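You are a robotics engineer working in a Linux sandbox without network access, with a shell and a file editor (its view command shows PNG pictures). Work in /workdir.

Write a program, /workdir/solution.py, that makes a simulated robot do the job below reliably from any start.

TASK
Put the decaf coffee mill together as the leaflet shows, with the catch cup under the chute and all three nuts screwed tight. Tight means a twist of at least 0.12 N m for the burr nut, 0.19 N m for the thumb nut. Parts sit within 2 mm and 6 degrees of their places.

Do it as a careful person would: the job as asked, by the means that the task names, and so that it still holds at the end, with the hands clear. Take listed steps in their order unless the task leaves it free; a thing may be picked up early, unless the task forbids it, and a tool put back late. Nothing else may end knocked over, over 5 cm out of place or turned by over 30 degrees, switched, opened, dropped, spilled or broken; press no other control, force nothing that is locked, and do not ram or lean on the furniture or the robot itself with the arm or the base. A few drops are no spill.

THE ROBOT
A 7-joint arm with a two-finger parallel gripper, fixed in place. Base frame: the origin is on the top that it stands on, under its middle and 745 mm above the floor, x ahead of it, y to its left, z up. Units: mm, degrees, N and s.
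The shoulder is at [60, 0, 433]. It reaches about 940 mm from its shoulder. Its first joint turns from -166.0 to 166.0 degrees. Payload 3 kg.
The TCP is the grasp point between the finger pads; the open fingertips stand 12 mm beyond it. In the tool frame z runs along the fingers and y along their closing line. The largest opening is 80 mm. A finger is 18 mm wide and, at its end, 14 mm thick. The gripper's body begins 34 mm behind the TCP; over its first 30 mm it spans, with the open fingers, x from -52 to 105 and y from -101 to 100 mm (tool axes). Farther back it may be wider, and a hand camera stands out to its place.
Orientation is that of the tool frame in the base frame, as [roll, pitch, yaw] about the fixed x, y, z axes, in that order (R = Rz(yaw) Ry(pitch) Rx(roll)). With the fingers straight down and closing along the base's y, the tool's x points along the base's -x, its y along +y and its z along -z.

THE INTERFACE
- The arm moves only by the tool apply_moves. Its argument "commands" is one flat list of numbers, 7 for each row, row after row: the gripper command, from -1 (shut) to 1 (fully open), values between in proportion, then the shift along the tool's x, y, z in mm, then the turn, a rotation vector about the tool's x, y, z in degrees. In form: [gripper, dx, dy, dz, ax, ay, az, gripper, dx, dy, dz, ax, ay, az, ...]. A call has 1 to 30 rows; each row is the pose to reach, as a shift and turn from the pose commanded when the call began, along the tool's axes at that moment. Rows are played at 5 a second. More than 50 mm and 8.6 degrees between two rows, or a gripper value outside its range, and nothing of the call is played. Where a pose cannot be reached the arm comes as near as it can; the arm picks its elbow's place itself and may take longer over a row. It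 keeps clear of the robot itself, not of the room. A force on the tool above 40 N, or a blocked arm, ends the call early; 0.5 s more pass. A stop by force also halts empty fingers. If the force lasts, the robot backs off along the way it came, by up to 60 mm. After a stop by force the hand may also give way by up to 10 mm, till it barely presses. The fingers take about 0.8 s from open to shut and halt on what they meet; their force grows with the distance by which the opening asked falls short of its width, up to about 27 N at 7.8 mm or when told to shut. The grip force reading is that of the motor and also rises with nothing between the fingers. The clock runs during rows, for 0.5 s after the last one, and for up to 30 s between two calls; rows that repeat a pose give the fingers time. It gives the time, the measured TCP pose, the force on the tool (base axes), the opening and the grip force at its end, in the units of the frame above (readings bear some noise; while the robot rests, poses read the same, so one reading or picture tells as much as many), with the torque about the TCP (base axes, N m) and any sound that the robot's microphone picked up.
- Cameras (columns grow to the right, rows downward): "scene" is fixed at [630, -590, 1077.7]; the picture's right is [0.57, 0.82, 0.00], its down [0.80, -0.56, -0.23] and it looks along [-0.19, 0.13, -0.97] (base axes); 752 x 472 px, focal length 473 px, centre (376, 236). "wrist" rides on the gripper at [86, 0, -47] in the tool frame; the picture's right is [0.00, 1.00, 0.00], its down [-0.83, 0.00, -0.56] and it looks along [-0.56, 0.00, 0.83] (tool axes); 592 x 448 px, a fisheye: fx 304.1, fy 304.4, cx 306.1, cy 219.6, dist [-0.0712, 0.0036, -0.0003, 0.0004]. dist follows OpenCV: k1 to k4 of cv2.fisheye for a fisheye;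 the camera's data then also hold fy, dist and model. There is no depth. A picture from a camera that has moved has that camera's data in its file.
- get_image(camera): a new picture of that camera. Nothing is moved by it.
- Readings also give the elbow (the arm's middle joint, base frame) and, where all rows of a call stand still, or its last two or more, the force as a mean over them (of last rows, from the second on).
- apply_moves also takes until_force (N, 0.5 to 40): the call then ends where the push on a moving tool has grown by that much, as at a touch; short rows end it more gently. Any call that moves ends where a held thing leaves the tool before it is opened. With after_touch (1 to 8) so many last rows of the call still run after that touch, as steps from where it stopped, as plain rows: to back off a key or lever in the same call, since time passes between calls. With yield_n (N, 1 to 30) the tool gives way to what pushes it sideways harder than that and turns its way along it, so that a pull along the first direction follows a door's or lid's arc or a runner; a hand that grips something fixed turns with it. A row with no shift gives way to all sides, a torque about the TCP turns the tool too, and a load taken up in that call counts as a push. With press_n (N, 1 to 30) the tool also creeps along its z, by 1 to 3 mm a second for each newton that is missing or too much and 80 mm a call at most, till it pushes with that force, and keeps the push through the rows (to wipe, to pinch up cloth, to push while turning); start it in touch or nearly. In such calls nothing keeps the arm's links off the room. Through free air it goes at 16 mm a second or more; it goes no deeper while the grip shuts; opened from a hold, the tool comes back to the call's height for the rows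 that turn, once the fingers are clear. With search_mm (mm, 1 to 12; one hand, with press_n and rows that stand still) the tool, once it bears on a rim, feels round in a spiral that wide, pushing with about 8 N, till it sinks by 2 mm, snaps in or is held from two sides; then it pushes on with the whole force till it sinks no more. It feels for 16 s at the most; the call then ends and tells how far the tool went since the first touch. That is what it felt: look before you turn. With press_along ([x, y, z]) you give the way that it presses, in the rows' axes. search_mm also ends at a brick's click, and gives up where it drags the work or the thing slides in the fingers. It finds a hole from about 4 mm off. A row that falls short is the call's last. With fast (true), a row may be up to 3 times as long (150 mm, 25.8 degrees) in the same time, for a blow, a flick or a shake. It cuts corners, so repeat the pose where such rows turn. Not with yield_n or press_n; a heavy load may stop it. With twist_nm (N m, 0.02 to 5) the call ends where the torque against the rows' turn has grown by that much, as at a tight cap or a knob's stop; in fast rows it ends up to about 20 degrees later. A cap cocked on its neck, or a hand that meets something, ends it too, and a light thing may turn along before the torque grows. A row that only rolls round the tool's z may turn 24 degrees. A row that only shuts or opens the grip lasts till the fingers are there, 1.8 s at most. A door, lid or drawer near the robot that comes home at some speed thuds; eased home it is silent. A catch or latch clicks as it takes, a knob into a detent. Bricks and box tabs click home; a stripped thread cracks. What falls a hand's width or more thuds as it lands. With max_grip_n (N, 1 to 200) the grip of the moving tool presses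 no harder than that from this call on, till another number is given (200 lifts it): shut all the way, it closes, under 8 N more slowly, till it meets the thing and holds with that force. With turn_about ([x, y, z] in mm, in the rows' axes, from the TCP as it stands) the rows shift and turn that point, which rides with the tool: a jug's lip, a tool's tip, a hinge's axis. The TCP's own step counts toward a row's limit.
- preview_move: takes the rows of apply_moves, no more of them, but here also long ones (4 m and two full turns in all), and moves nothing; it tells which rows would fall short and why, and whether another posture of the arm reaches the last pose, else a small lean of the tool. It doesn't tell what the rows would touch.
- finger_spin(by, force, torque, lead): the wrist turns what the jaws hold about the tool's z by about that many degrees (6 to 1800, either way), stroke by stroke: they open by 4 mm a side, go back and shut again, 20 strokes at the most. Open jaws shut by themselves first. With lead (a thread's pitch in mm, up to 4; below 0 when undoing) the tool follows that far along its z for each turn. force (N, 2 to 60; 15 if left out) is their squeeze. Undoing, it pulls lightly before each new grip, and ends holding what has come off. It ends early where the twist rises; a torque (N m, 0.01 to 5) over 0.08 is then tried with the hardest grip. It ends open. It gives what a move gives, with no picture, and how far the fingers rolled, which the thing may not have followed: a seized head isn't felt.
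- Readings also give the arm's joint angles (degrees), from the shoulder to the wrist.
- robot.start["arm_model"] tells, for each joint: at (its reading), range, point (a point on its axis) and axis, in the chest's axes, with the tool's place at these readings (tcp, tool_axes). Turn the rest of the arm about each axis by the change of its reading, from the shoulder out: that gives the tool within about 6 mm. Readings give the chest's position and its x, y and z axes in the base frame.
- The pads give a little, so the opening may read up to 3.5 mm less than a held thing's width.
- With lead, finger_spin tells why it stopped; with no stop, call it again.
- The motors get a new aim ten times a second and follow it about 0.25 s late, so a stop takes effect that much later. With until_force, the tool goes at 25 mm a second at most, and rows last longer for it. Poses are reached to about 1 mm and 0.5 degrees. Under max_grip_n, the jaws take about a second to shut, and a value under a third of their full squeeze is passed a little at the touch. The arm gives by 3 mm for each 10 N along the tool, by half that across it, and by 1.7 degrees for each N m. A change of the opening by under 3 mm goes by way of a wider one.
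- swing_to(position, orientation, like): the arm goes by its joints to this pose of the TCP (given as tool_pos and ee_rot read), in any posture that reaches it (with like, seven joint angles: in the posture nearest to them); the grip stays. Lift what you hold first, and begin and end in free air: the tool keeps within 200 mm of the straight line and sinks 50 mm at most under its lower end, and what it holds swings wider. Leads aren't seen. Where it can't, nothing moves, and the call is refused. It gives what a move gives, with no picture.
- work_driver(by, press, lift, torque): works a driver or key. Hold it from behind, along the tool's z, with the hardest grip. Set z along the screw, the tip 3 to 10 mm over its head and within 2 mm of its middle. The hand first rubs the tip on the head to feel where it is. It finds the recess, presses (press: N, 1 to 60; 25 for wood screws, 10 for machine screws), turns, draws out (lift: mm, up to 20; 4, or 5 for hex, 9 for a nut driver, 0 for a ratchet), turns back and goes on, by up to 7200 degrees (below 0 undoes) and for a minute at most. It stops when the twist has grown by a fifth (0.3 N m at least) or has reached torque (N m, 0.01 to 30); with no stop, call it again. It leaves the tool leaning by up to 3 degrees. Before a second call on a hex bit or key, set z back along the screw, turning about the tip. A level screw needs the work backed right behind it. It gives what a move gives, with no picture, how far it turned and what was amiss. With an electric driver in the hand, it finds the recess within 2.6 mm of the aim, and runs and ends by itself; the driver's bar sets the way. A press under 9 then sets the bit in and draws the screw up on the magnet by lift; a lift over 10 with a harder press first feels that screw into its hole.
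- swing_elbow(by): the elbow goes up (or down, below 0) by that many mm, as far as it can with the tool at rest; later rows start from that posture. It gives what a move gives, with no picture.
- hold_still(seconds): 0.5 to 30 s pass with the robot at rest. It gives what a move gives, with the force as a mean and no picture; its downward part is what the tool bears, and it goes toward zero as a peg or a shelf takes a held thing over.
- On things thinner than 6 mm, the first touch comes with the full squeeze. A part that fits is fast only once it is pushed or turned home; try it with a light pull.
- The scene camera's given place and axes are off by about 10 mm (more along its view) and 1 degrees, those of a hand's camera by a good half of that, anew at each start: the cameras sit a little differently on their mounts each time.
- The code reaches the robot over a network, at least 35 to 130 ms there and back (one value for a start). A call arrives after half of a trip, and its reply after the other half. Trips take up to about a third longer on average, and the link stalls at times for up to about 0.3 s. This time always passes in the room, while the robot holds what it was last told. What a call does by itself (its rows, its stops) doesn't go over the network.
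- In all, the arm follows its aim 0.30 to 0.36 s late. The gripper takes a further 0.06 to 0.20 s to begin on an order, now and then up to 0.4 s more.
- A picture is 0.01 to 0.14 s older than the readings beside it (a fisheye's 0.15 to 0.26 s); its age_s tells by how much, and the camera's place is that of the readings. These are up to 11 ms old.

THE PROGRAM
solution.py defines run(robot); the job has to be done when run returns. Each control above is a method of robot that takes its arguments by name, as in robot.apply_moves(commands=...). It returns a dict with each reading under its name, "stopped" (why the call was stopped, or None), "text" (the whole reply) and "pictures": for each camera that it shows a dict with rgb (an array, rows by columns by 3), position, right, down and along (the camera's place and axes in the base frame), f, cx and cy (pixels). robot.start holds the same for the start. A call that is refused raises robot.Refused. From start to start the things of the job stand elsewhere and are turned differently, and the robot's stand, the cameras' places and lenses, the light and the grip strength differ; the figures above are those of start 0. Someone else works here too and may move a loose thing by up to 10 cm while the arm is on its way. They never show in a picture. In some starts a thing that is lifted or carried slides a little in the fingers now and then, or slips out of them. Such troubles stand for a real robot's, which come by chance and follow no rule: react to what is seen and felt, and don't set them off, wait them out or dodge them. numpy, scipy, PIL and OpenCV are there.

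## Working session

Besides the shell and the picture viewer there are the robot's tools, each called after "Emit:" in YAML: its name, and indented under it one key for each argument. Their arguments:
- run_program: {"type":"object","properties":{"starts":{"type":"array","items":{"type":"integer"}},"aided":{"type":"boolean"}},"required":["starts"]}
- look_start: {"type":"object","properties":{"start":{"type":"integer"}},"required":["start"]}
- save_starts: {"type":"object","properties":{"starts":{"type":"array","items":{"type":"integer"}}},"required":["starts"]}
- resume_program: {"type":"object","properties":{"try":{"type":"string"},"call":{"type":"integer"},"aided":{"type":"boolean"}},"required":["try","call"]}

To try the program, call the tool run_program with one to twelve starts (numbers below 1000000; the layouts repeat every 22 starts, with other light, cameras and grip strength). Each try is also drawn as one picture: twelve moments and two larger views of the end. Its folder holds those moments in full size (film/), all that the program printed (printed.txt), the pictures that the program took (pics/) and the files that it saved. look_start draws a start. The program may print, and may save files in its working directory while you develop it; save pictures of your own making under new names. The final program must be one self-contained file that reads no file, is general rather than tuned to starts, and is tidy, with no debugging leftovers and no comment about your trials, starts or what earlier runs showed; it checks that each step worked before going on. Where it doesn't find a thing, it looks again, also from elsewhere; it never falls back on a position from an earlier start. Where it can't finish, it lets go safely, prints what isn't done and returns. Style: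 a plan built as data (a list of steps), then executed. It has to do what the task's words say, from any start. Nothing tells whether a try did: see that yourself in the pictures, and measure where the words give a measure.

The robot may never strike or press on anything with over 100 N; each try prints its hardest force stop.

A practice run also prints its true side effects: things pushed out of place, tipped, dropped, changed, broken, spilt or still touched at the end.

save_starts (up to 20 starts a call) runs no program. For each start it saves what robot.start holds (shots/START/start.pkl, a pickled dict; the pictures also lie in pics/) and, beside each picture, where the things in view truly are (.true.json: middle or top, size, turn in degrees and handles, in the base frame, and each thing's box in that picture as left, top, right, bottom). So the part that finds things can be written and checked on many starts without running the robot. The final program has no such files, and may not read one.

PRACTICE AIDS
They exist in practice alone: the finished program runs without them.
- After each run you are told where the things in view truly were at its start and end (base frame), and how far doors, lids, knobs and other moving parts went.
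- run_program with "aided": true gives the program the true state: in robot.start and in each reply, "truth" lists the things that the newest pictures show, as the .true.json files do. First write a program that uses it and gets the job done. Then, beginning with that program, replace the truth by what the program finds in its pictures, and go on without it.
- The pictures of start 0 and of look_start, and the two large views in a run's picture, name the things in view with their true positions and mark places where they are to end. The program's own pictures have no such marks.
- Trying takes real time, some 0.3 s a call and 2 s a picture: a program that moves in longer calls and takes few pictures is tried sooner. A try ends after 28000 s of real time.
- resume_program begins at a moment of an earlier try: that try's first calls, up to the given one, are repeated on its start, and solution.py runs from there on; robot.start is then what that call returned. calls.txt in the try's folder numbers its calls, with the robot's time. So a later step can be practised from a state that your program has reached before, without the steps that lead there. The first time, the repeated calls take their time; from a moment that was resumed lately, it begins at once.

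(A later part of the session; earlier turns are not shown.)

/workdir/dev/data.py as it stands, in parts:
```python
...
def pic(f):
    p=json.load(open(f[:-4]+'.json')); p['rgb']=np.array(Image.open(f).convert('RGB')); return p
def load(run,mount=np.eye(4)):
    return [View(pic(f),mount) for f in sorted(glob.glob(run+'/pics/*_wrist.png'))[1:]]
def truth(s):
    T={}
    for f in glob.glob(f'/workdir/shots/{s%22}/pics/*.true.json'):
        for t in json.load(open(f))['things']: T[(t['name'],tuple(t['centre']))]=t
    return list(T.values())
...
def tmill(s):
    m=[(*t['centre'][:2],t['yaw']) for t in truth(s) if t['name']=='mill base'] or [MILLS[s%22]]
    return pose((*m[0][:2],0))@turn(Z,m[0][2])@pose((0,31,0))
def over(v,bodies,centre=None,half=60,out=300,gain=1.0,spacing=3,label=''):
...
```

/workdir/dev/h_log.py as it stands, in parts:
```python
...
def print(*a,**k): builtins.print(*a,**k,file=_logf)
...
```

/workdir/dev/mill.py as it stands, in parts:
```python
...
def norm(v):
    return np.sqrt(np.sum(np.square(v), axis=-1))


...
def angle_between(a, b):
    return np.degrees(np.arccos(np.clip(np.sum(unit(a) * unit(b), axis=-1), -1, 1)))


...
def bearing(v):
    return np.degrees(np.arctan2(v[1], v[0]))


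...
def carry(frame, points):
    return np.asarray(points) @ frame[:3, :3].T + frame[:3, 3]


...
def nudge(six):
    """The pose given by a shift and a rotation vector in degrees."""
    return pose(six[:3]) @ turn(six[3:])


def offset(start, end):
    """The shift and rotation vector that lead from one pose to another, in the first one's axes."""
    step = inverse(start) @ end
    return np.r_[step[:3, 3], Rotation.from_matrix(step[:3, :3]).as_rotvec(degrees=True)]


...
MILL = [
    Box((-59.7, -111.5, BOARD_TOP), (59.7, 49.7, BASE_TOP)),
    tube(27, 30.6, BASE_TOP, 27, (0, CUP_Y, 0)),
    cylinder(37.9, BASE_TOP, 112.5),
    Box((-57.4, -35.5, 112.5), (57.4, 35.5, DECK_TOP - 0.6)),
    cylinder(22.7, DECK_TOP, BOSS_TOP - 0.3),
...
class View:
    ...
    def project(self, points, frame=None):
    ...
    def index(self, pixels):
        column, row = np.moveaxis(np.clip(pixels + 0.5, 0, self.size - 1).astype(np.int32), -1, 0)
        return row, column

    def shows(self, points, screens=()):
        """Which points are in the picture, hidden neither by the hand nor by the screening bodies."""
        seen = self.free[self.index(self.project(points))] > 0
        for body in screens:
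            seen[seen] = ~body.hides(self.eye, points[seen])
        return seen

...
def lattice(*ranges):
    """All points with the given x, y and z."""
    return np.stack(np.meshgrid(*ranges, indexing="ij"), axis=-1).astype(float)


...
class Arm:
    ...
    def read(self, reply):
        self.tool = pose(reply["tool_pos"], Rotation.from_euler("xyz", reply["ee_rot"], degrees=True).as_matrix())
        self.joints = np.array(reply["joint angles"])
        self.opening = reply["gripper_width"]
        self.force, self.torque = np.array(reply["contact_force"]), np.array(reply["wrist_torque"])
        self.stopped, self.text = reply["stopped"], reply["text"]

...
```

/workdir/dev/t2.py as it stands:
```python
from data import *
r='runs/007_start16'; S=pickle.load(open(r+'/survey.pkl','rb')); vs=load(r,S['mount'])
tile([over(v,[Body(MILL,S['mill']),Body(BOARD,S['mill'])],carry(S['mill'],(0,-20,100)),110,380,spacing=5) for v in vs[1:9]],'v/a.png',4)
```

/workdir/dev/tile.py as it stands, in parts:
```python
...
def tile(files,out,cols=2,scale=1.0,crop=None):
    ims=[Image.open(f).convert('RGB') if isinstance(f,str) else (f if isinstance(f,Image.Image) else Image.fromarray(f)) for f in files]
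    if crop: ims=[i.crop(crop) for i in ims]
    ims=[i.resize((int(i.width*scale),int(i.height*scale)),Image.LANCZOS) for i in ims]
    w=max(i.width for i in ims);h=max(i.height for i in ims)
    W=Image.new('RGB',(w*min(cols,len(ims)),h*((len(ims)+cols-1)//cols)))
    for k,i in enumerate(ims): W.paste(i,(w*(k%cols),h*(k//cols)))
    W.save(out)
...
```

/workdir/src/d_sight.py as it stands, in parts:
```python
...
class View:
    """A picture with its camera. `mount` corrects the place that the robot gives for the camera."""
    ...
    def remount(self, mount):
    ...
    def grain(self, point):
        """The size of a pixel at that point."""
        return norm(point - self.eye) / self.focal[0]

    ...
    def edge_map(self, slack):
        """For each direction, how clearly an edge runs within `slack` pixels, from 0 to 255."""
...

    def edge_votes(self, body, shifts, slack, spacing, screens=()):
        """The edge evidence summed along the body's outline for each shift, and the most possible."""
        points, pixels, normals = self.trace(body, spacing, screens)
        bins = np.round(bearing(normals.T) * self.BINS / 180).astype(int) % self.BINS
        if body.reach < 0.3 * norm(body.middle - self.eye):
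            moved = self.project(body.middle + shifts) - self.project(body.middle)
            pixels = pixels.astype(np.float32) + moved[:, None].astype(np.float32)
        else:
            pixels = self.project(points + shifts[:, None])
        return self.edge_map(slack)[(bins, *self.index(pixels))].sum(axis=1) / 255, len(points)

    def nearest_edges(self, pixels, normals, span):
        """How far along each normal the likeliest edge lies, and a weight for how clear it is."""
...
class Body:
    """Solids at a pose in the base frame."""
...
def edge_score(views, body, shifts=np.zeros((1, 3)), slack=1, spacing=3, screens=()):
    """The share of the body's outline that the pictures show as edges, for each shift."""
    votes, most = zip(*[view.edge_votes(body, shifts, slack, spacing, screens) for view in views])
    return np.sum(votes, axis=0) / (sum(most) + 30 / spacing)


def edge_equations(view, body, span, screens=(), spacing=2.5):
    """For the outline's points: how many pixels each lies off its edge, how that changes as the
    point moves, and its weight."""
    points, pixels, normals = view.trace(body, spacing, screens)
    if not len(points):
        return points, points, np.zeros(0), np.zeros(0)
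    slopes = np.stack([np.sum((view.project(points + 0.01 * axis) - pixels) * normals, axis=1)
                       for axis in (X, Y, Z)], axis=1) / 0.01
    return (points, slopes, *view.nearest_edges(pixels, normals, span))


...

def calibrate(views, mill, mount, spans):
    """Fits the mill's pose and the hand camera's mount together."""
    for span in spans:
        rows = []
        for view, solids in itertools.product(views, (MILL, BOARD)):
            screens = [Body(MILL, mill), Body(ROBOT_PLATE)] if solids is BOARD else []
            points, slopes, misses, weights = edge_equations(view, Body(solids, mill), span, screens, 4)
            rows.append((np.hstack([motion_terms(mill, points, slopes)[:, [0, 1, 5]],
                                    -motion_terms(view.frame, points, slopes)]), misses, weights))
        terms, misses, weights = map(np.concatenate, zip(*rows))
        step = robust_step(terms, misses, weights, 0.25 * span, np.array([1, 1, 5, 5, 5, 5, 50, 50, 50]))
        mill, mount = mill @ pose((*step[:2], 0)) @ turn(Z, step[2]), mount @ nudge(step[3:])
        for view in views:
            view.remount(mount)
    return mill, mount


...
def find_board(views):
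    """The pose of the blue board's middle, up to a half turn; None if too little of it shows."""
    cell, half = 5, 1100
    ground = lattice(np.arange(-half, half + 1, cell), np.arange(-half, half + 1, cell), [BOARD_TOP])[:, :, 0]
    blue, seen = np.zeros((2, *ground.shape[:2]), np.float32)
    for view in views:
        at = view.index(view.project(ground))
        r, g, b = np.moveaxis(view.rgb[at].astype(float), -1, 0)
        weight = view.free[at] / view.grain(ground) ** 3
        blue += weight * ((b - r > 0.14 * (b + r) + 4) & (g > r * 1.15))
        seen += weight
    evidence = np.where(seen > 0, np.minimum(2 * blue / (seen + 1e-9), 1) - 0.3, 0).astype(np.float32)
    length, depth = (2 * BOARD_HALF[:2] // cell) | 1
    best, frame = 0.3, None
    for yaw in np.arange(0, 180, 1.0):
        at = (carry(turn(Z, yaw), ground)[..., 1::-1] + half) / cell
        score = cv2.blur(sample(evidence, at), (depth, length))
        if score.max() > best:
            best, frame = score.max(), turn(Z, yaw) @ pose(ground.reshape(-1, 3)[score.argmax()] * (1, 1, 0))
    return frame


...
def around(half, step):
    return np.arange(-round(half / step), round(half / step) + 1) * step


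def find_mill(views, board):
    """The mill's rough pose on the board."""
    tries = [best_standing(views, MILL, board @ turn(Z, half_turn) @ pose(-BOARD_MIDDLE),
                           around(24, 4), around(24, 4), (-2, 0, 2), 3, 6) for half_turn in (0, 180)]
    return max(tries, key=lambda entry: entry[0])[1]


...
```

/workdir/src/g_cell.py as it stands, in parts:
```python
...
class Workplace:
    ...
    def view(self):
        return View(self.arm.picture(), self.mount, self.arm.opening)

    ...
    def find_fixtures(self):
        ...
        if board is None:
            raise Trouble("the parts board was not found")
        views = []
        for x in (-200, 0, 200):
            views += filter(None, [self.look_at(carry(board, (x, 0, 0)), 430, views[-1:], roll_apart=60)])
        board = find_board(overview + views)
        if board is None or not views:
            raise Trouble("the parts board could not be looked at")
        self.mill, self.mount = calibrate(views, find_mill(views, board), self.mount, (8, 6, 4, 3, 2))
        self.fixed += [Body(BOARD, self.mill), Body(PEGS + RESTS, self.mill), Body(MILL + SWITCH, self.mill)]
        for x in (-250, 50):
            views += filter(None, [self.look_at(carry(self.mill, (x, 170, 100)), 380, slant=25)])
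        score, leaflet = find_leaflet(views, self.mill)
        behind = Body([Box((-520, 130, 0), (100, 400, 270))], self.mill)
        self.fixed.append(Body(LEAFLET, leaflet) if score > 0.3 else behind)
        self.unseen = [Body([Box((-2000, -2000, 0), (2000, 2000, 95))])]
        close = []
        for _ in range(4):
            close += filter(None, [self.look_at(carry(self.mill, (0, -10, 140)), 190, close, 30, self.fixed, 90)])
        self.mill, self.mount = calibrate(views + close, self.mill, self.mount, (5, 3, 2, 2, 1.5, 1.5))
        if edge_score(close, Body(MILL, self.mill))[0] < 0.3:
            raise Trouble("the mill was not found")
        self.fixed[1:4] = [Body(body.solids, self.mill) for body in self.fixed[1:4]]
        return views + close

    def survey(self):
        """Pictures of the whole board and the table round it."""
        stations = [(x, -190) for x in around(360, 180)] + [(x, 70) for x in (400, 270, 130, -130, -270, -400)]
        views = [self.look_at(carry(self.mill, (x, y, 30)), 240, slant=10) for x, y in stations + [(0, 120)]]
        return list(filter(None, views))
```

```bash
cd /workdir; cat dev/data.py dev/h_log.py dev/h_survey.py dev/build.py dev/meas.py dev/tile.py; ls runs/009_start19 runs/009_start19/pics; ls runs/005_start11
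```

```text
import sys; sys.path.insert(0,'/workdir/dev')
from mill import *
import pickle,time,json,glob,os
from PIL import Image
from tile import tile
np.set_printoptions(precision=2,suppress=True,linewidth=170)
def pic(f):
    p=json.load(open(f[:-4]+'.json')); p['rgb']=np.array(Image.open(f).convert('RGB')); return p
def load(run,mount=np.eye(4)):
    return [View(pic(f),mount) for f in sorted(glob.glob(run+'/pics/*_wrist.png'))[1:]]
def truth(s):
    T={}
    for f in glob.glob(f'/workdir/shots/{s%22}/pics/*.true.json'):
        for t in json.load(open(f))['things']: T[(t['name'],tuple(t['centre']))]=t
    return list(T.values())
MILLS={0:(276,-375,90),10:(460,1,135)}
def tmill(s):
    m=[(*t['centre'][:2],t['yaw']) for t in truth(s) if t['name']=='mill base'] or [MILLS[s%22]]
    return pose((*m[0][:2],0))@turn(Z,m[0][2])@pose((0,31,0))
def over(v,bodies,centre=None,half=60,out=300,gain=1.0,spacing=3,label=''):
    c=v.project(bodies[0].middle if centre is None else centre); sc=out/(2*half)
    A=np.array([[sc,0,(half-c[0])*sc],[0,sc,(half-c[1])*sc]])
    im=cv2.warpAffine(v.rgb,A,(out,out),flags=cv2.INTER_CUBIC); im=(255*(im/255.)**(1/gain)).astype(np.uint8)
    for b,col in zip(bodies,[(0,255,0),(255,0,255),(255,255,0),(0,255,255)]*9):
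        for q in v.trace(b,spacing)[1]@A[:,:2].T+A[:,2]: cv2.circle(im,(int(round(q[0])),int(round(q[1]))),1 if out>250 else 0,col,-1)
    cv2.putText(im,label,(3,13),0,0.42,(255,255,0),1)
    return im
import pickle, time, json
np.set_printoptions(precision=2, suppress=True, linewidth=170)
_call=Arm.call
_STD=('time_s','tool_pos','ee_rot','contact_force','wrist_torque','gripper_','joint angles','elbow','chest','joints allow','stops so','mean force')
def _logged(self,control,**a):
    try: _call(self,control,**a)
    except Trouble as e:
        print('   !!',e); raise
    extra=' | '.join(l for l in self.text.split('\n') if not l.startswith(_STD))
    opt={k:v for k,v in a.items() if k not in('commands','position','orientation','like','seconds')}
    dq=f" dq={np.abs(self.joints-a['like']).max():.0f} q={self.joints.round().astype(int)}" if 'like' in a else ''
    if control!='hold_still' or extra:
        print(f"   [{self.text.split()[1]}] {control[:5]} p={self.tool[:3,3]} tilt={angle_between(self.tool[:3,2],-Z):.1f} w={self.opening} F={self.force} Tz={self.torque[2]}{dq} {opt or ''} {extra}")
Arm.call=_logged
def true_mill(robot,T=None):
    for t in T or robot.get_image(camera='wrist').get('truth') or []:
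        if t['name']=='mill base': return pose((*t['centre'][:2],0))@turn(Z,t['yaw'])@pose((0,31,0))
import builtins
_logf=open('log.txt','w',buffering=1)
def print(*a,**k): builtins.print(*a,**k,file=_logf)
def say(*a): builtins.print(*a); print(*a)
def run(robot):
    t0=time.time(); c0=time.process_time()
    W=Workplace(robot)
    a=W.find_fixtures()
    print('fix',time.time()-t0,time.process_time()-c0)
    b=W.survey()
    pickle.dump(dict(mill=W.mill,mount=W.mount,na=len(a),nb=len(b),leaflet=W.fixed[-1].frame),open('survey.pkl','wb'))
    say('mill',carry(W.mill,(0,-31,0)),bearing(W.mill[:3,0]),'mount',offset(np.eye(4),W.mount),'leaflet',W.fixed[-1].frame[:2,3],bearing(W.fixed[-1].frame[:3,0]),len(a),len(b),time.time()-t0,time.process_time()-c0)
import glob,sys
src=''.join(open(f).read() for f in sorted(glob.glob('/workdir/src/*.py')))
open('/workdir/dev/mill.py','w').write(src)
for h in sys.argv[1:]: src+='\n\n'+open(f'/workdir/dev/{h}.py').read()
open('/workdir/solution.py','w').write(src)
import sys,pickle; sys.path[:0]=['/workdir/dev','/workdir/src']
from a_geometry import *
from tile import tile
from scipy.optimize import least_squares
class V:
    def __init__(s,p):
        s.rgb=p['rgb']; s.img=p['rgb'].astype(np.float32)
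        R=Rotation.from_matrix(np.array([p['right'],p['down'],p['along']]).T).as_matrix()
        s.given=pose(p['position'],R); s.frame=s.given
        s.f=np.array([p['f'],p.get('fy',p['f'])]); s.c=np.array([p['cx'],p['cy']]); s.k=p.get('dist')
    def project(s,P,frame=None):
        L=into(s.frame if frame is None else frame,P)
        if s.k is None: return L[...,:2]/L[...,2:]*s.f+s.c
        r=np.maximum(norm(L[...,:2]),1e-9); t=np.arctan2(r,L[...,2]); t2=t*t
        return L[...,:2]*(t*(1+t2*(s.k[0]+t2*(s.k[1]+t2*(s.k[2]+t2*s.k[3]))))/r)[...,None]*s.f+s.c
    def rays(s,uv):
        x=(np.asarray(uv,float)-s.c)/s.f
        if s.k is None: L=np.concatenate([x,np.ones(x.shape[:-1]+(1,))],-1)
        else:
            d=np.maximum(norm(x),1e-9); t=d.copy()
            for _ in range(12):
                t2=t*t; t=d/(1+t2*(s.k[0]+t2*(s.k[1]+t2*(s.k[2]+t2*s.k[3]))))
            L=np.concatenate([x*(np.sin(t)/d)[...,None],np.cos(t)[...,None]],-1)
        return unit(L)@s.frame[:3,:3].T
    def rect(s,origin,ex,ey,w,h,res,grid=10):
        u=np.arange(-w/2,w/2,res); v=np.arange(h/2,-h/2,-res)
        P=np.asarray(origin)+u[None,:,None]*np.asarray(ex)+v[:,None,None]*np.asarray(ey)
        uv=s.project(P).astype(np.float32)
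        im=cv2.remap(s.rgb,uv[...,0],uv[...,1],cv2.INTER_CUBIC)
        if grid:
            for a in np.arange(-(w//2//grid)*grid,w/2,grid):
                for b in np.arange(-(h//2//grid)*grid,h/2,grid):
                    cv2.circle(im,(int(round((a+w/2)/res)),int(round((h/2-b)/res))),1 if (a%(5*grid) or b%(5*grid)) else 2,(0,255,0) if a and b else (255,0,255),-1)
        return im
def search(v,uv,n,L):
    t=np.arange(-L-1,L+1.01,0.5); tang=n[:,::-1]*[1,-1]
    prof=0
    for k in (-1,0,1):
        g=(uv[:,None]+t[None,:,None]*n[:,None]+k*tang[:,None]).astype(np.float32)
        prof=prof+cv2.remap(v.img,g[...,0],g[...,1],cv2.INTER_CUBIC)/3
    d=norm(prof[:,2:]-prof[:,:-2]); t=t[1:-1]
    pk=(d[:,1:-1]>=d[:,2:])&(d[:,1:-1]>d[:,:-2])
    sc=np.where(pk,np.sqrt(d[:,1:-1])*np.exp(-0.5*(t[1:-1]/(0.6*L))**2),0)
    i=sc.argmax(1)+1; r=np.arange(len(i)); a,b,c=d[r,i-1],d[r,i],d[r,i+1]
    return t[i]+0.25*(a-c)/np.minimum(a-2*b+c,-1e-6), np.where(sc.max(1)>0,b,0)
def draw(v,P,scale=3,pad=15,gain=1.0):
    uv=v.project(P); lo=np.maximum(uv.min(0)-pad,0).astype(int); hi=np.minimum(uv.max(0)+pad,v.rgb.shape[1::-1]).astype(int)
    im=cv2.resize(v.rgb[lo[1]:hi[1],lo[0]:hi[0]],None,fx=scale,fy=scale,interpolation=cv2.INTER_CUBIC)
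    im=(255*(im/255.)**(1/gain)).astype(np.uint8)
    for q in (uv-lo+0.5)*scale-0.5: cv2.circle(im,(int(round(q[0])),int(round(q[1]))),1,(0,255,0),-1)
    return im
def triang(obs):
    A=np.zeros((3,3)); b=np.zeros(3)
    for v,uv in obs:
        d=v.rays(uv); M=np.eye(3)-np.outer(d,d); A+=M; b+=M@v.frame[:3,3]
    return np.linalg.solve(A,b)
import a_geometry as G
def fit_params(items,par,free,Ls=(6,4,3,2,2),step=2.0,minc=4,verbose=True,ok=None):
    """items: list of (view, fn(par)->(solids, pose), cam(par)->4x4 correction)"""
    par=dict(par)
    orig=G.spaced
    for L in Ls:
        rows=[];res=[];ws=[]
        for v,fn,cam in items:
            counts=[]
            def rec(length,st):
                o=orig(length,st); counts.append(o); return o
            def pts(p):
                sol,T=fn(p); fr=v.given@cam(p); eye=into(T,fr[:3,3])
                P,A=map(np.vstack,zip(*[s.edges(eye,step) for s in sol]))
                return sol,T,fr,eye,P,A
            G.spaced=rec; sol,T,fr,eye,P,A=pts(par); v.frame=fr
            uv=v.project(carry(T,P)); tg=unit(v.project(carry(T,P+0.1*A))-uv); n=tg[:,::-1]*[1,-1]
            m=~hidden(sol,eye,P)&(uv>8).all(1)&(uv<np.array(v.rgb.shape[1::-1])-8).all(1)
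            if ok: m&=ok(v,uv,carry(T,P))
            elif v.k is not None: m&=(uv[:,1]<305)&(norm(uv-v.c)<290)
            if m.sum()==0: G.spaced=orig; continue
            d,c=search(v,uv[m],n[m],L)
            J=np.zeros((m.sum(),len(free)))
            for j,k in enumerate(free):
                p=dict(par); p[k]+=0.01
                it=iter(counts); G.spaced=lambda a,b: next(it)
                try:
                    _,T2,fr2,_,P2,_=pts(p)
                    if len(P2)==len(P): J[:,j]=np.sum((v.project(carry(T2,P2[m]),fr2)-uv[m])*n[m],1)/0.01
                except StopIteration: pass
            G.spaced=orig
            rows.append(J);res.append(d);ws.append(np.clip((c-minc)/8,0,1))
        J=np.vstack(rows);d=np.concatenate(res);w0=np.concatenate(ws); x=np.zeros(len(free))
        for _ in range(8):
            r=d-J@x; w=w0/(1+(r/(0.2*L))**2)**2
            H=J.T@(J*w[:,None])+np.eye(len(free))*0.3
            x=np.linalg.solve(H,J.T@(w*d))
        for j,k in enumerate(free): par[k]+=x[j]
        if verbose: print(L,len(d),'med',np.median(np.abs(r[w0>0.5])).round(3),'step',np.abs(x).max().round(2))
    for v,fn,cam in items: v.frame=v.given@cam(par)
    sd=dict(zip(free,np.sqrt(np.diag(np.linalg.inv(H)))*0.5))
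    if verbose: print(' '.join(f'{k}={par[k]:.2f}({sd[k]:.2f})' for k in free))
    return par
def camf(pre): return lambda p: nudge(np.array([p[pre+str(i)] for i in range(6)]))
import sys
from PIL import Image
def tile(files,out,cols=2,scale=1.0,crop=None):
    ims=[Image.open(f).convert('RGB') if isinstance(f,str) else (f if isinstance(f,Image.Image) else Image.fromarray(f)) for f in files]
    if crop: ims=[i.crop(crop) for i in ims]
    ims=[i.resize((int(i.width*scale),int(i.height*scale)),Image.LANCZOS) for i in ims]
    w=max(i.width for i in ims);h=max(i.height for i in ims)
    W=Image.new('RGB',(w*min(cols,len(ims)),h*((len(ims)+cols-1)//cols)))
    for k,i in enumerate(ims): W.paste(i,(w*(k%cols),h*(k//cols)))
    W.save(out)
if __name__=='__main__':
    tile(sys.argv[4:],sys.argv[1],int(sys.argv[2]),float(sys.argv[3]))
runs/009_start19:
calls.txt
film
film.png
log.txt
pics
printed.txt
solution.py

runs/009_start19/pics:
000_scene.json
000_scene.png
000_wrist.json
000_wrist.png
003_wrist.json
003_wrist.png
007_wrist.json
007_wrist.png
010_wrist.json
010_wrist.png
calls.txt
film
film.png
pics
printed.txt
shots.pkl
solution.py
```

View /workdir/start0/pics/000_scene.png

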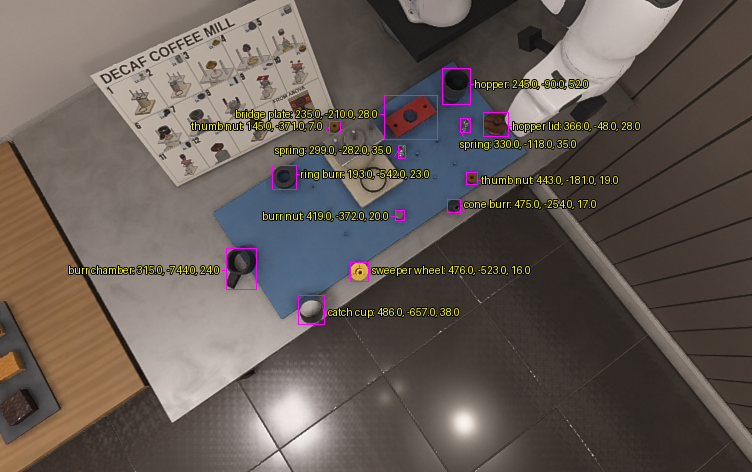

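```bash
cd /workdir; python3 dev/tile.py v/a.png 3 0.6 runs/009_start19/pics/*.png; cat runs/009_start19/log.txt | cut -c1-200
```

```text
   [2.9] swing p=[561.4 -67.9 342.4] tilt=19.0 w=80.0 F=[-0.5 -0.2  0.3] Tz=0.02 dq=1 q=[ -6   9  -1 118  -2  72  -6]  
   [7.3] swing p=[468.1 122.  342.9] tilt=19.2 w=80.0 F=[-0.6  0.4  1.2] Tz=-0.01 dq=2 q=[ 12 -14   0 150  28  44  82]  
   [10.8] swing p=[283.3 220.3 342.7] tilt=19.1 w=80.0 F=[ 0.2  0.7 -0.9] Tz=0.04 dq=1 q=[ 38 -26   0 157  13  65  31]  
```

View /workdir/v/a.png

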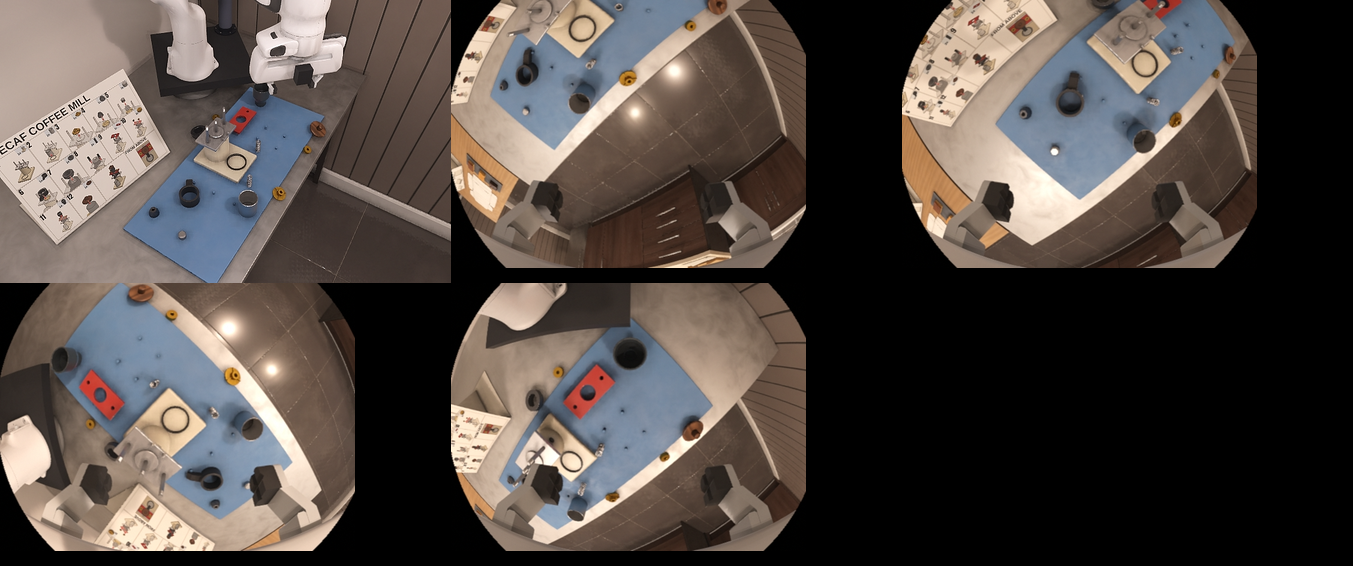

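```bash
cd /workdir; cat > dev/t3.py <<'E'
from data import *
runs={int(r.split('start')[1]):r for r in sorted(glob.glob('/workdir/runs/00[789]_*'))}
for s,r in sorted(runs.items()):
    M=tmill(s); vs=load(r)[:3]
    g=lattice(np.arange(-330,331,20),np.arange(-200,61,20),[12]).reshape(-1,3)
    t=np.vstack([lattice(np.arange(-450,-370,10),np.arange(-200,61,20),[0]).reshape(-1,3),lattice(np.arange(370,450,10),np.arange(-200,61,20),[0]).reshape(-1,3)])
    out=[]
    for P in (g,t):
        P=carry(M,P); c=np.vstack([v.rgb[v.index(v.project(P[v.shows(P)]))] for v in vs]).astype(float)
        m=np.median(c,0); out.append(f'{m} b/r={m[2]/m[0]:.2f} g/r={m[1]/m[0]:.2f}')
    al=np.vstack([v.rgb[v.free>0] for v in vs]).astype(float)+1
    print(s,*out,'all b/r',np.percentile(al[:,2]/al[:,0],[30,50]))
E
cd dev; python3 t3.py
```

```text
0 [ 81. 100. 123.] b/r=1.52 g/r=1.23 [132.  127.5 121. ] b/r=0.92 g/r=0.97 all b/r [0.86 0.9 ]
1 [ 74.  88. 111.] b/r=1.50 g/r=1.19 [150.5 141.  136. ] b/r=0.90 g/r=0.94 all b/r [0.84 0.88]
2 [ 94. 118. 147.] b/r=1.56 g/r=1.26 [148.  144.5 138. ] b/r=0.93 g/r=0.98 all b/r [0.89 0.94]
3 [ 81. 101. 123.] b/r=1.52 g/r=1.25 [137.  129.5 120. ] b/r=0.88 g/r=0.95 all b/r [0.82 0.87]
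4 [ 98. 120. 152.] b/r=1.55 g/r=1.22 [150. 139. 136.] b/r=0.91 g/r=0.93 all b/r [0.87 0.91]
5 [ 75. 101. 132.] b/r=1.76 g/r=1.35 [111. 113. 114.] b/r=1.03 g/r=1.02 all b/r [0.97 1.02]
6 [ 77.  93. 111.] b/r=1.44 g/r=1.21 [126. 116. 107.] b/r=0.85 g/r=0.92 all b/r [0.81 0.86]
7 [ 68.  88. 110.] b/r=1.62 g/r=1.29 [83.5 81.5 79. ] b/r=0.95 g/r=0.98 all b/r [0.89 0.92]
8 [ 82. 107. 140.] b/r=1.71 g/r=1.30 [113. 111. 113.] b/r=1.00 g/r=0.98 all b/r [0.96 1.  ]
9 [ 85. 106. 132.] b/r=1.55 g/r=1.25 [129. 124. 119.] b/r=0.92 g/r=0.96 all b/r [0.87 0.92]
10 [ 81. 100. 123.] b/r=1.52 g/r=1.23 [117. 110. 102.] b/r=0.87 g/r=0.94 all b/r [0.85 0.89]
11 [ 95. 112. 130.] b/r=1.37 g/r=1.18 [162. 148. 139.] b/r=0.86 g/r=0.91 all b/r [0.79 0.84]
12 [ 79.  96. 117.] b/r=1.48 g/r=1.22 [101.  95.  88.] b/r=0.87 g/r=0.94 all b/r [0.8  0.85]
13 [ 87. 110. 142.] b/r=1.63 g/r=1.26 [103.  98.  99.] b/r=0.96 g/r=0.95 all b/r [0.91 0.95]
14 [ 81.  97. 120.] b/r=1.48 g/r=1.20 [109.5  98.   90. ] b/r=0.82 g/r=0.89 all b/r [0.8  0.84]
15 [ 83. 100. 115.] b/r=1.39 g/r=1.20 [136. 124. 109.] b/r=0.80 g/r=0.91 all b/r [0.77 0.82]
16 [107. 123. 144.] b/r=1.35 g/r=1.15 [107.  92.  83.] b/r=0.78 g/r=0.86 all b/r [0.78 0.81]
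17 [ 69.  87. 109.] b/r=1.58 g/r=1.26 [84. 79. 74.] b/r=0.88 g/r=0.94 all b/r [0.85 0.89]
18 [ 75.  93. 111.] b/r=1.48 g/r=1.24 [95.5 87.  78. ] b/r=0.82 g/r=0.91 all b/r [0.8  0.85]
19 [121. 133. 149.] b/r=1.23 g/r=1.10 [189. 163. 142.] b/r=0.75 g/r=0.86 all b/r [0.71 0.77]
20 [ 96. 117. 140.] b/r=1.46 g/r=1.22 [136. 126. 116.] b/r=0.85 g/r=0.93 all b/r [0.82 0.87]
21 [ 75.  92. 115.] b/r=1.53 g/r=1.23 [161.5 154.  149. ] b/r=0.92 g/r=0.95 all b/r [0.86 0.9 ]
```

```bash
cd /workdir; python3 - <<'E'
s=open('src/d_sight.py').read()
s=s.replace('''        r, g, b = np.moveaxis(view.rgb[at].astype(float), -1, 0)
        weight = view.free[at] / view.grain(ground) ** 3
        blue += weight * ((b - r > 0.14 * (b + r) + 4) & (g > r * 1.15))
''','''        tint = (view.rgb[..., 2] + 4.0) / (view.rgb[..., 0] + 4.0)
        weight = view.free[at] / view.grain(ground) ** 3
        blue += weight * (tint[at] > 1.42 * np.percentile(tint[view.free > 0], 30))
''')
s=s.replace('''def edge_equations(view, body, span, screens=(), spacing=2.5):
    """For the outline's points: how many pixels each lies off its edge, how that changes as the
    point moves, and its weight."""
''','''def edge_equations(view, body, span, screens=(), spacing=2.5, search=0):
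    """For the outline's points: how many pixels each lies off its edge, how that changes as the
    point moves, and its weight. The outline as a whole may first move by `search` pixels."""
''')
s=s.replace('''    return (points, slopes, *view.nearest_edges(pixels, normals, span))
''','''    moves = lattice(around(search, 1.5), around(search, 1.5)).reshape(-1, 2)
    move = moves[view.evidence(pixels + moves[:, None], normals, 2).argmax()] if search else moves[0]
    misses, weights = view.nearest_edges(pixels + move, normals, span)
    return points, slopes, misses + normals @ move, weights
''')
s=s.replace('''        bins = np.round(bearing(normals.T) * self.BINS / 180).astype(int) % self.BINS
        if body.reach''','''        if body.reach''')
s=s.replace('''        return self.edge_map(slack)[(bins, *self.index(pixels))].sum(axis=1) / 255, len(points)
''','''        return self.evidence(pixels, normals, slack), len(points)
''')
s=s.replace('''    def edge_votes(self''','''    def evidence(self, pixels, normals, slack):
        bins = np.round(bearing(normals.T) * self.BINS / 180).astype(int) % self.BINS
        return self.edge_map(slack)[(bins, *self.index(pixels))].sum(axis=-1) / 255

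    def edge_votes(self''')
s=s.replace('''def calibrate(views, mill, mount, spans):
    """Fits the mill's pose and the hand camera's mount together."""
    for span in spans:''','''def calibrate(views, mill, mount):
    """Fits the mill's pose and the hand camera's mount together."""
    for span, search in ((6, 18), (5, 12), (4, 6), (3, 3), (2, 0), (2, 0), (1.5, 0), (1.5, 0)):''')
s=s.replace("span, screens, 4)","span, screens, 4, search)")
open('src/d_sight.py','w').write(s)
s=open('src/g_cell.py').read()
s=s.replace(", self.mount, (8, 6, 4, 3, 2))",", self.mount)").replace(", self.mount, (5, 3, 2, 2, 1.5, 1.5))",", self.mount)")
open('src/g_cell.py','w').write(s)
E
python3 dev/build.py; cat >> dev/data.py <<'E'
RUNS={int(r.split('start')[1]):r for r in sorted(glob.glob('/workdir/runs/00[789]_*')+glob.glob('/workdir/runs/010_*')) if os.path.exists(r+'/survey.pkl')}
E
cat > dev/t3.py <<'E'
from data import *
from multiprocessing import Pool
def f(s):
    r=RUNS[s]; vs=load(r); t=time.process_time()
    ov=[View(pic(r+'/pics/000_scene.png')),View(pic(r+'/pics/000_wrist.png'))]
    b=find_board(ov+vs[:3]); M,m=calibrate(vs[:3],find_mill(vs[:3],b),np.eye(4))
    for v in vs: v.remount(m)
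    M,m=calibrate(vs[:9],M,m); e1=offset(tmill(s),M)[[0,1,5]]; m1=offset(np.eye(4),m); sc=edge_score(vs[5:9],Body(MILL,M))
    for v in vs: v.remount(m)
    M,m=calibrate(vs,M,m)
    d=pickle.load(open(r+'/survey.pkl','rb')); d.update(mill=M,mount=m); pickle.dump(d,open(r+'/survey.pkl','wb'))
    return f'{s} {e1} {m1} {sc} | {offset(tmill(s),M)[[0,1,5]]} {offset(np.eye(4),m)-m1} {edge_score(vs[5:9],Body(MILL,M))} {time.process_time()-t:.0f}'
cv2.setNumThreads(1)
with Pool(2) as p: print(*p.map(f,sorted(RUNS)),sep='\n')
E
cd dev; OMP_NUM_THREADS=1 python3 t3.py
```

```text
0 [ 0.11  0.11 -0.02] [-2.01 -3.1  -9.5   0.01  0.09 -0.33] [0.7] | [0.06 0.04 0.01] [-0.23  0.01  0.48  0.01  0.05  0.02] [0.69] 8
1 [-0.7  -0.29 -0.1 ] [-2.76  0.26 -4.63 -0.53  0.19  0.57] [0.73] | [-0.72 -0.3  -0.01] [-0.15  0.09  0.19  0.03  0.04 -0.03] [0.72] 8
2 [-0.58  0.75 -0.09] [ 3.65 -0.67 -8.37  0.41  0.5  -0.32] [0.72] | [-0.56  0.66 -0.05] [-0.08 -0.12 -0.07 -0.02  0.01  0.02] [0.72] 8
3 [ 0.15  0.1  -0.03] [ 2.68 -0.04 -1.33 -0.52  0.04 -0.38] [0.7] | [ 0.14  0.1  -0.02] [-0.1  -0.    0.03  0.    0.02  0.01] [0.7] 8
4 [ 0.09  1.   -0.03] [  1.38   2.27 -10.21  -0.01   0.53  -0.24] [0.72] | [ 0.  1. -0.] [-0.09  0.06  0.08  0.01  0.02  0.  ] [0.72] 8
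5 [-0.08  0.32 -0.06] [-6.58 -2.72  3.13 -0.24 -0.07 -0.85] [0.71] | [-0.2   0.38 -0.08] [ 0.04 -0.14 -0.02 -0.03 -0.01  0.02] [0.71] 8
6 [-1.02  0.41 -0.12] [ 4.14  3.78 -2.32 -0.41  0.18  0.22] [0.71] | [-1.12  0.47 -0.09] [-0.18 -0.07  0.37  0.    0.04  0.  ] [0.71] 9
7 [-0.3   0.48 -0.07] [-7.29  8.89  2.04  0.1   0.13  0.52] [0.69] | [-0.23  0.35 -0.03] [-0.17 -0.28  0.25 -0.02  0.04  0.03] [0.69] 9
8 [-0.22 -0.03 -0.07] [ 3.25 -0.55  5.27  0.29 -0.08 -0.16] [0.71] | [-0.22 -0.09 -0.03] [ 0.07  0.01 -0.22  0.   -0.04  0.  ] [0.71] 9
9 [-0.14 -0.44 -0.04] [-8.97 -0.16 -4.92  0.17  0.86 -0.62] [0.72] | [-0.15 -0.47 -0.02] [-0.16 -0.11  0.33  0.01  0.04 -0.01] [0.72] 9
10 [-0.46 -1.09 -0.1 ] [ 6.76  2.86 -1.95 -0.4  -0.04  0.33] [0.71] | [-0.56 -1.06 -0.06] [-0.05 -0.26  0.14 -0.05  0.03 -0.  ] [0.71] 9
11 [ 0.41 -0.29 -0.06] [-0.51 -4.44  2.47 -0.31  0.45  0.4 ] [0.71] | [ 0.34 -0.32 -0.04] [-0.13 -0.04  0.07  0.    0.03 -0.01] [0.71] 9
12 [-0.19  0.16  0.01] [ 3.62  5.25  3.07 -0.06  0.05  0.18] [0.71] | [-0.2   0.13  0.01] [-0.04 -0.12  0.14 -0.02  0.01  0.01] [0.71] 9
13 [ 0.6   0.51 -0.06] [ 2.07 -3.51 16.69 -0.39  0.53  0.09] [0.7] | [ 0.51  0.5  -0.04] [ 0.05 -0.1   0.36 -0.01  0.01  0.02] [0.7] 9
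14 [-0.3  -0.67 -0.15] [-1.63  0.47 -7.06 -0.06  0.21  0.07] [0.71] | [-0.38 -0.75 -0.07] [-0.04 -0.29 -0.14 -0.04  0.03 -0.06] [0.71] 10
15 [0.12 0.22 0.01] [ 3.83  3.52  9.14 -0.12  0.55 -0.44] [0.7] | [0.06 0.23 0.02] [ 0.02 -0.27  0.12 -0.04 -0.01 -0.02] [0.7] 9
16 [ 0.54 -0.08  0.03] [ 5.63 -2.08 -4.38  0.52  0.17 -0.2 ] [0.72] | [ 0.63 -0.15  0.03] [-0.03 -0.29  0.21 -0.03  0.01  0.04] [0.72] 9
17 [-0.59  0.01 -0.19] [-0.32 -2.56 -7.13 -0.07 -0.36  0.01] [0.72] | [-0.66 -0.05 -0.02] [-0.22 -0.2   0.2  -0.03  0.07 -0.11] [0.71] 9
18 [ 0.59 -0.27 -0.05] [ 6.66  8.24 -7.66 -0.39 -0.3   0.23] [0.7] | [ 0.55 -0.36  0.08] [-0.03  0.18  0.14  0.02  0.02 -0.06] [0.7] 9
20 [-0.02 -0.06 -0.01] [-4.81 -2.51  2.94 -0.08  0.32 -0.13] [0.71] | [ 0.03 -0.28 -0.01] [ 0.33 -0.06  0.26 -0.   -0.06  0.07] [0.71] 9
21 [-0.81 -0.29 -0.13] [ 1.68  9.02  4.59 -0.41  0.15  0.  ] [0.72] | [-0.91 -0.32 -0.12] [ 0.1  -0.19 -0.13 -0.03 -0.03 -0.02] [0.72] 9
```

```bash
cd /workdir; cat > dev/p1.py <<'E'
from data import *
S=pickle.load(open('/workdir/runs/005_start11/shots.pkl','rb'))
par=pickle.load(open('/workdir/v/par1.pkl','rb'))
mount=nudge(np.array([par['c%d'%i] for i in range(6)]))
T=truth(11)
for t in T: print(t['name'],t['centre'],t['size'],t['yaw'],t.get('tilt'))
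ims=[]
for i,(tag,p,_,_,tr) in enumerate(S[:22]):
    v=View(p,mount)
    c=min([t for t in T if t['name'] in str(tag)],key=lambda t:norm(v.project(np.array(t['centre'],float))-v.centre))
    C=np.array(c['centre'],float)
    print(i,tag,norm(C-v.eye).round(),angle_between(v.eye-C,Z).round())
    ims.append(over(v,[],C,half=0.75*max(c['size'])/v.grain(C),out=300,gain=1.6,label=str(i)))
tile(ims,'/workdir/v/a.png',6)
E
cd dev; python3 p1.py
```

```text
catch cup [784.0, -181.0, 43.0] [52.0, 52.0, 62.0] 166.0 0
sweeper wheel [680.0, -32.0, 20.0] [42.0, 42.0, 16.0] -46.0 0
cone burr [368.0, 51.0, 22.0] [30.0, 29.0, 20.0] -160.0 0
burr chamber [689.0, -319.0, 28.0] [58.0, 93.0, 32.0] 21.0 0
ring burr [540.0, -265.0, 23.0] [54.0, 54.0, 22.0] 179.0 0
bridge plate [315.0, 18.0, 28.0] [116.0, 56.0, 8.0] 135.0 0
spring [417.0, 109.0, 35.0] [15.0, 14.0, 46.0] 137.0 0
spring [547.0, 109.0, 35.0] [15.0, 14.0, 46.0] 70.0 0
hopper [237.0, 110.0, 52.0] [60.0, 60.0, 79.0] 135.0 0
hopper lid [303.0, 189.0, 28.0] [60.0, 60.0, 31.0] 152.0 0
burr nut [588.0, -155.0, 20.0] [22.0, 22.0, 16.0] -64.0 0
thumb nut [364.0, 250.0, 19.0] [26.0, 25.0, 14.0] -8.0 0
thumb nut [237.0, 236.0, 7.0] [26.0, 25.0, 14.0] -40.0 0
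coffee mill leaflet [345.0, -364.0, 133.0] [420.0, 193.0, 265.0] 137.0 0
mill base [460.0, -70.0, 100.0] [120.0, 162.0, 175.0] 135.0 0
0 catch cup 404.0 15.0
1 catch cup 154.0 44.0
2 sweeper wheel 131.0 12.0
3 sweeper wheel 130.0 44.0
4 cone burr 142.0 10.0
5 cone burr 131.0 45.0
6 burr chamber 281.0 10.0
7 burr chamber 137.0 44.0
8 ring burr 131.0 12.0
9 ring burr 134.0 44.0
10 bridge plate 187.0 7.0
11 bridge plate 291.0 13.0
12 spring 144.0 13.0
13 spring 143.0 44.0
14 hopper 160.0 12.0
15 hopper 284.0 12.0
16 hopper lid 138.0 12.0
17 hopper lid 138.0 43.0
18 burr nut 133.0 12.0
19 burr nut 130.0 43.0
20 thumb nut 131.0 12.0
21 thumb nut 129.0 43.0
```

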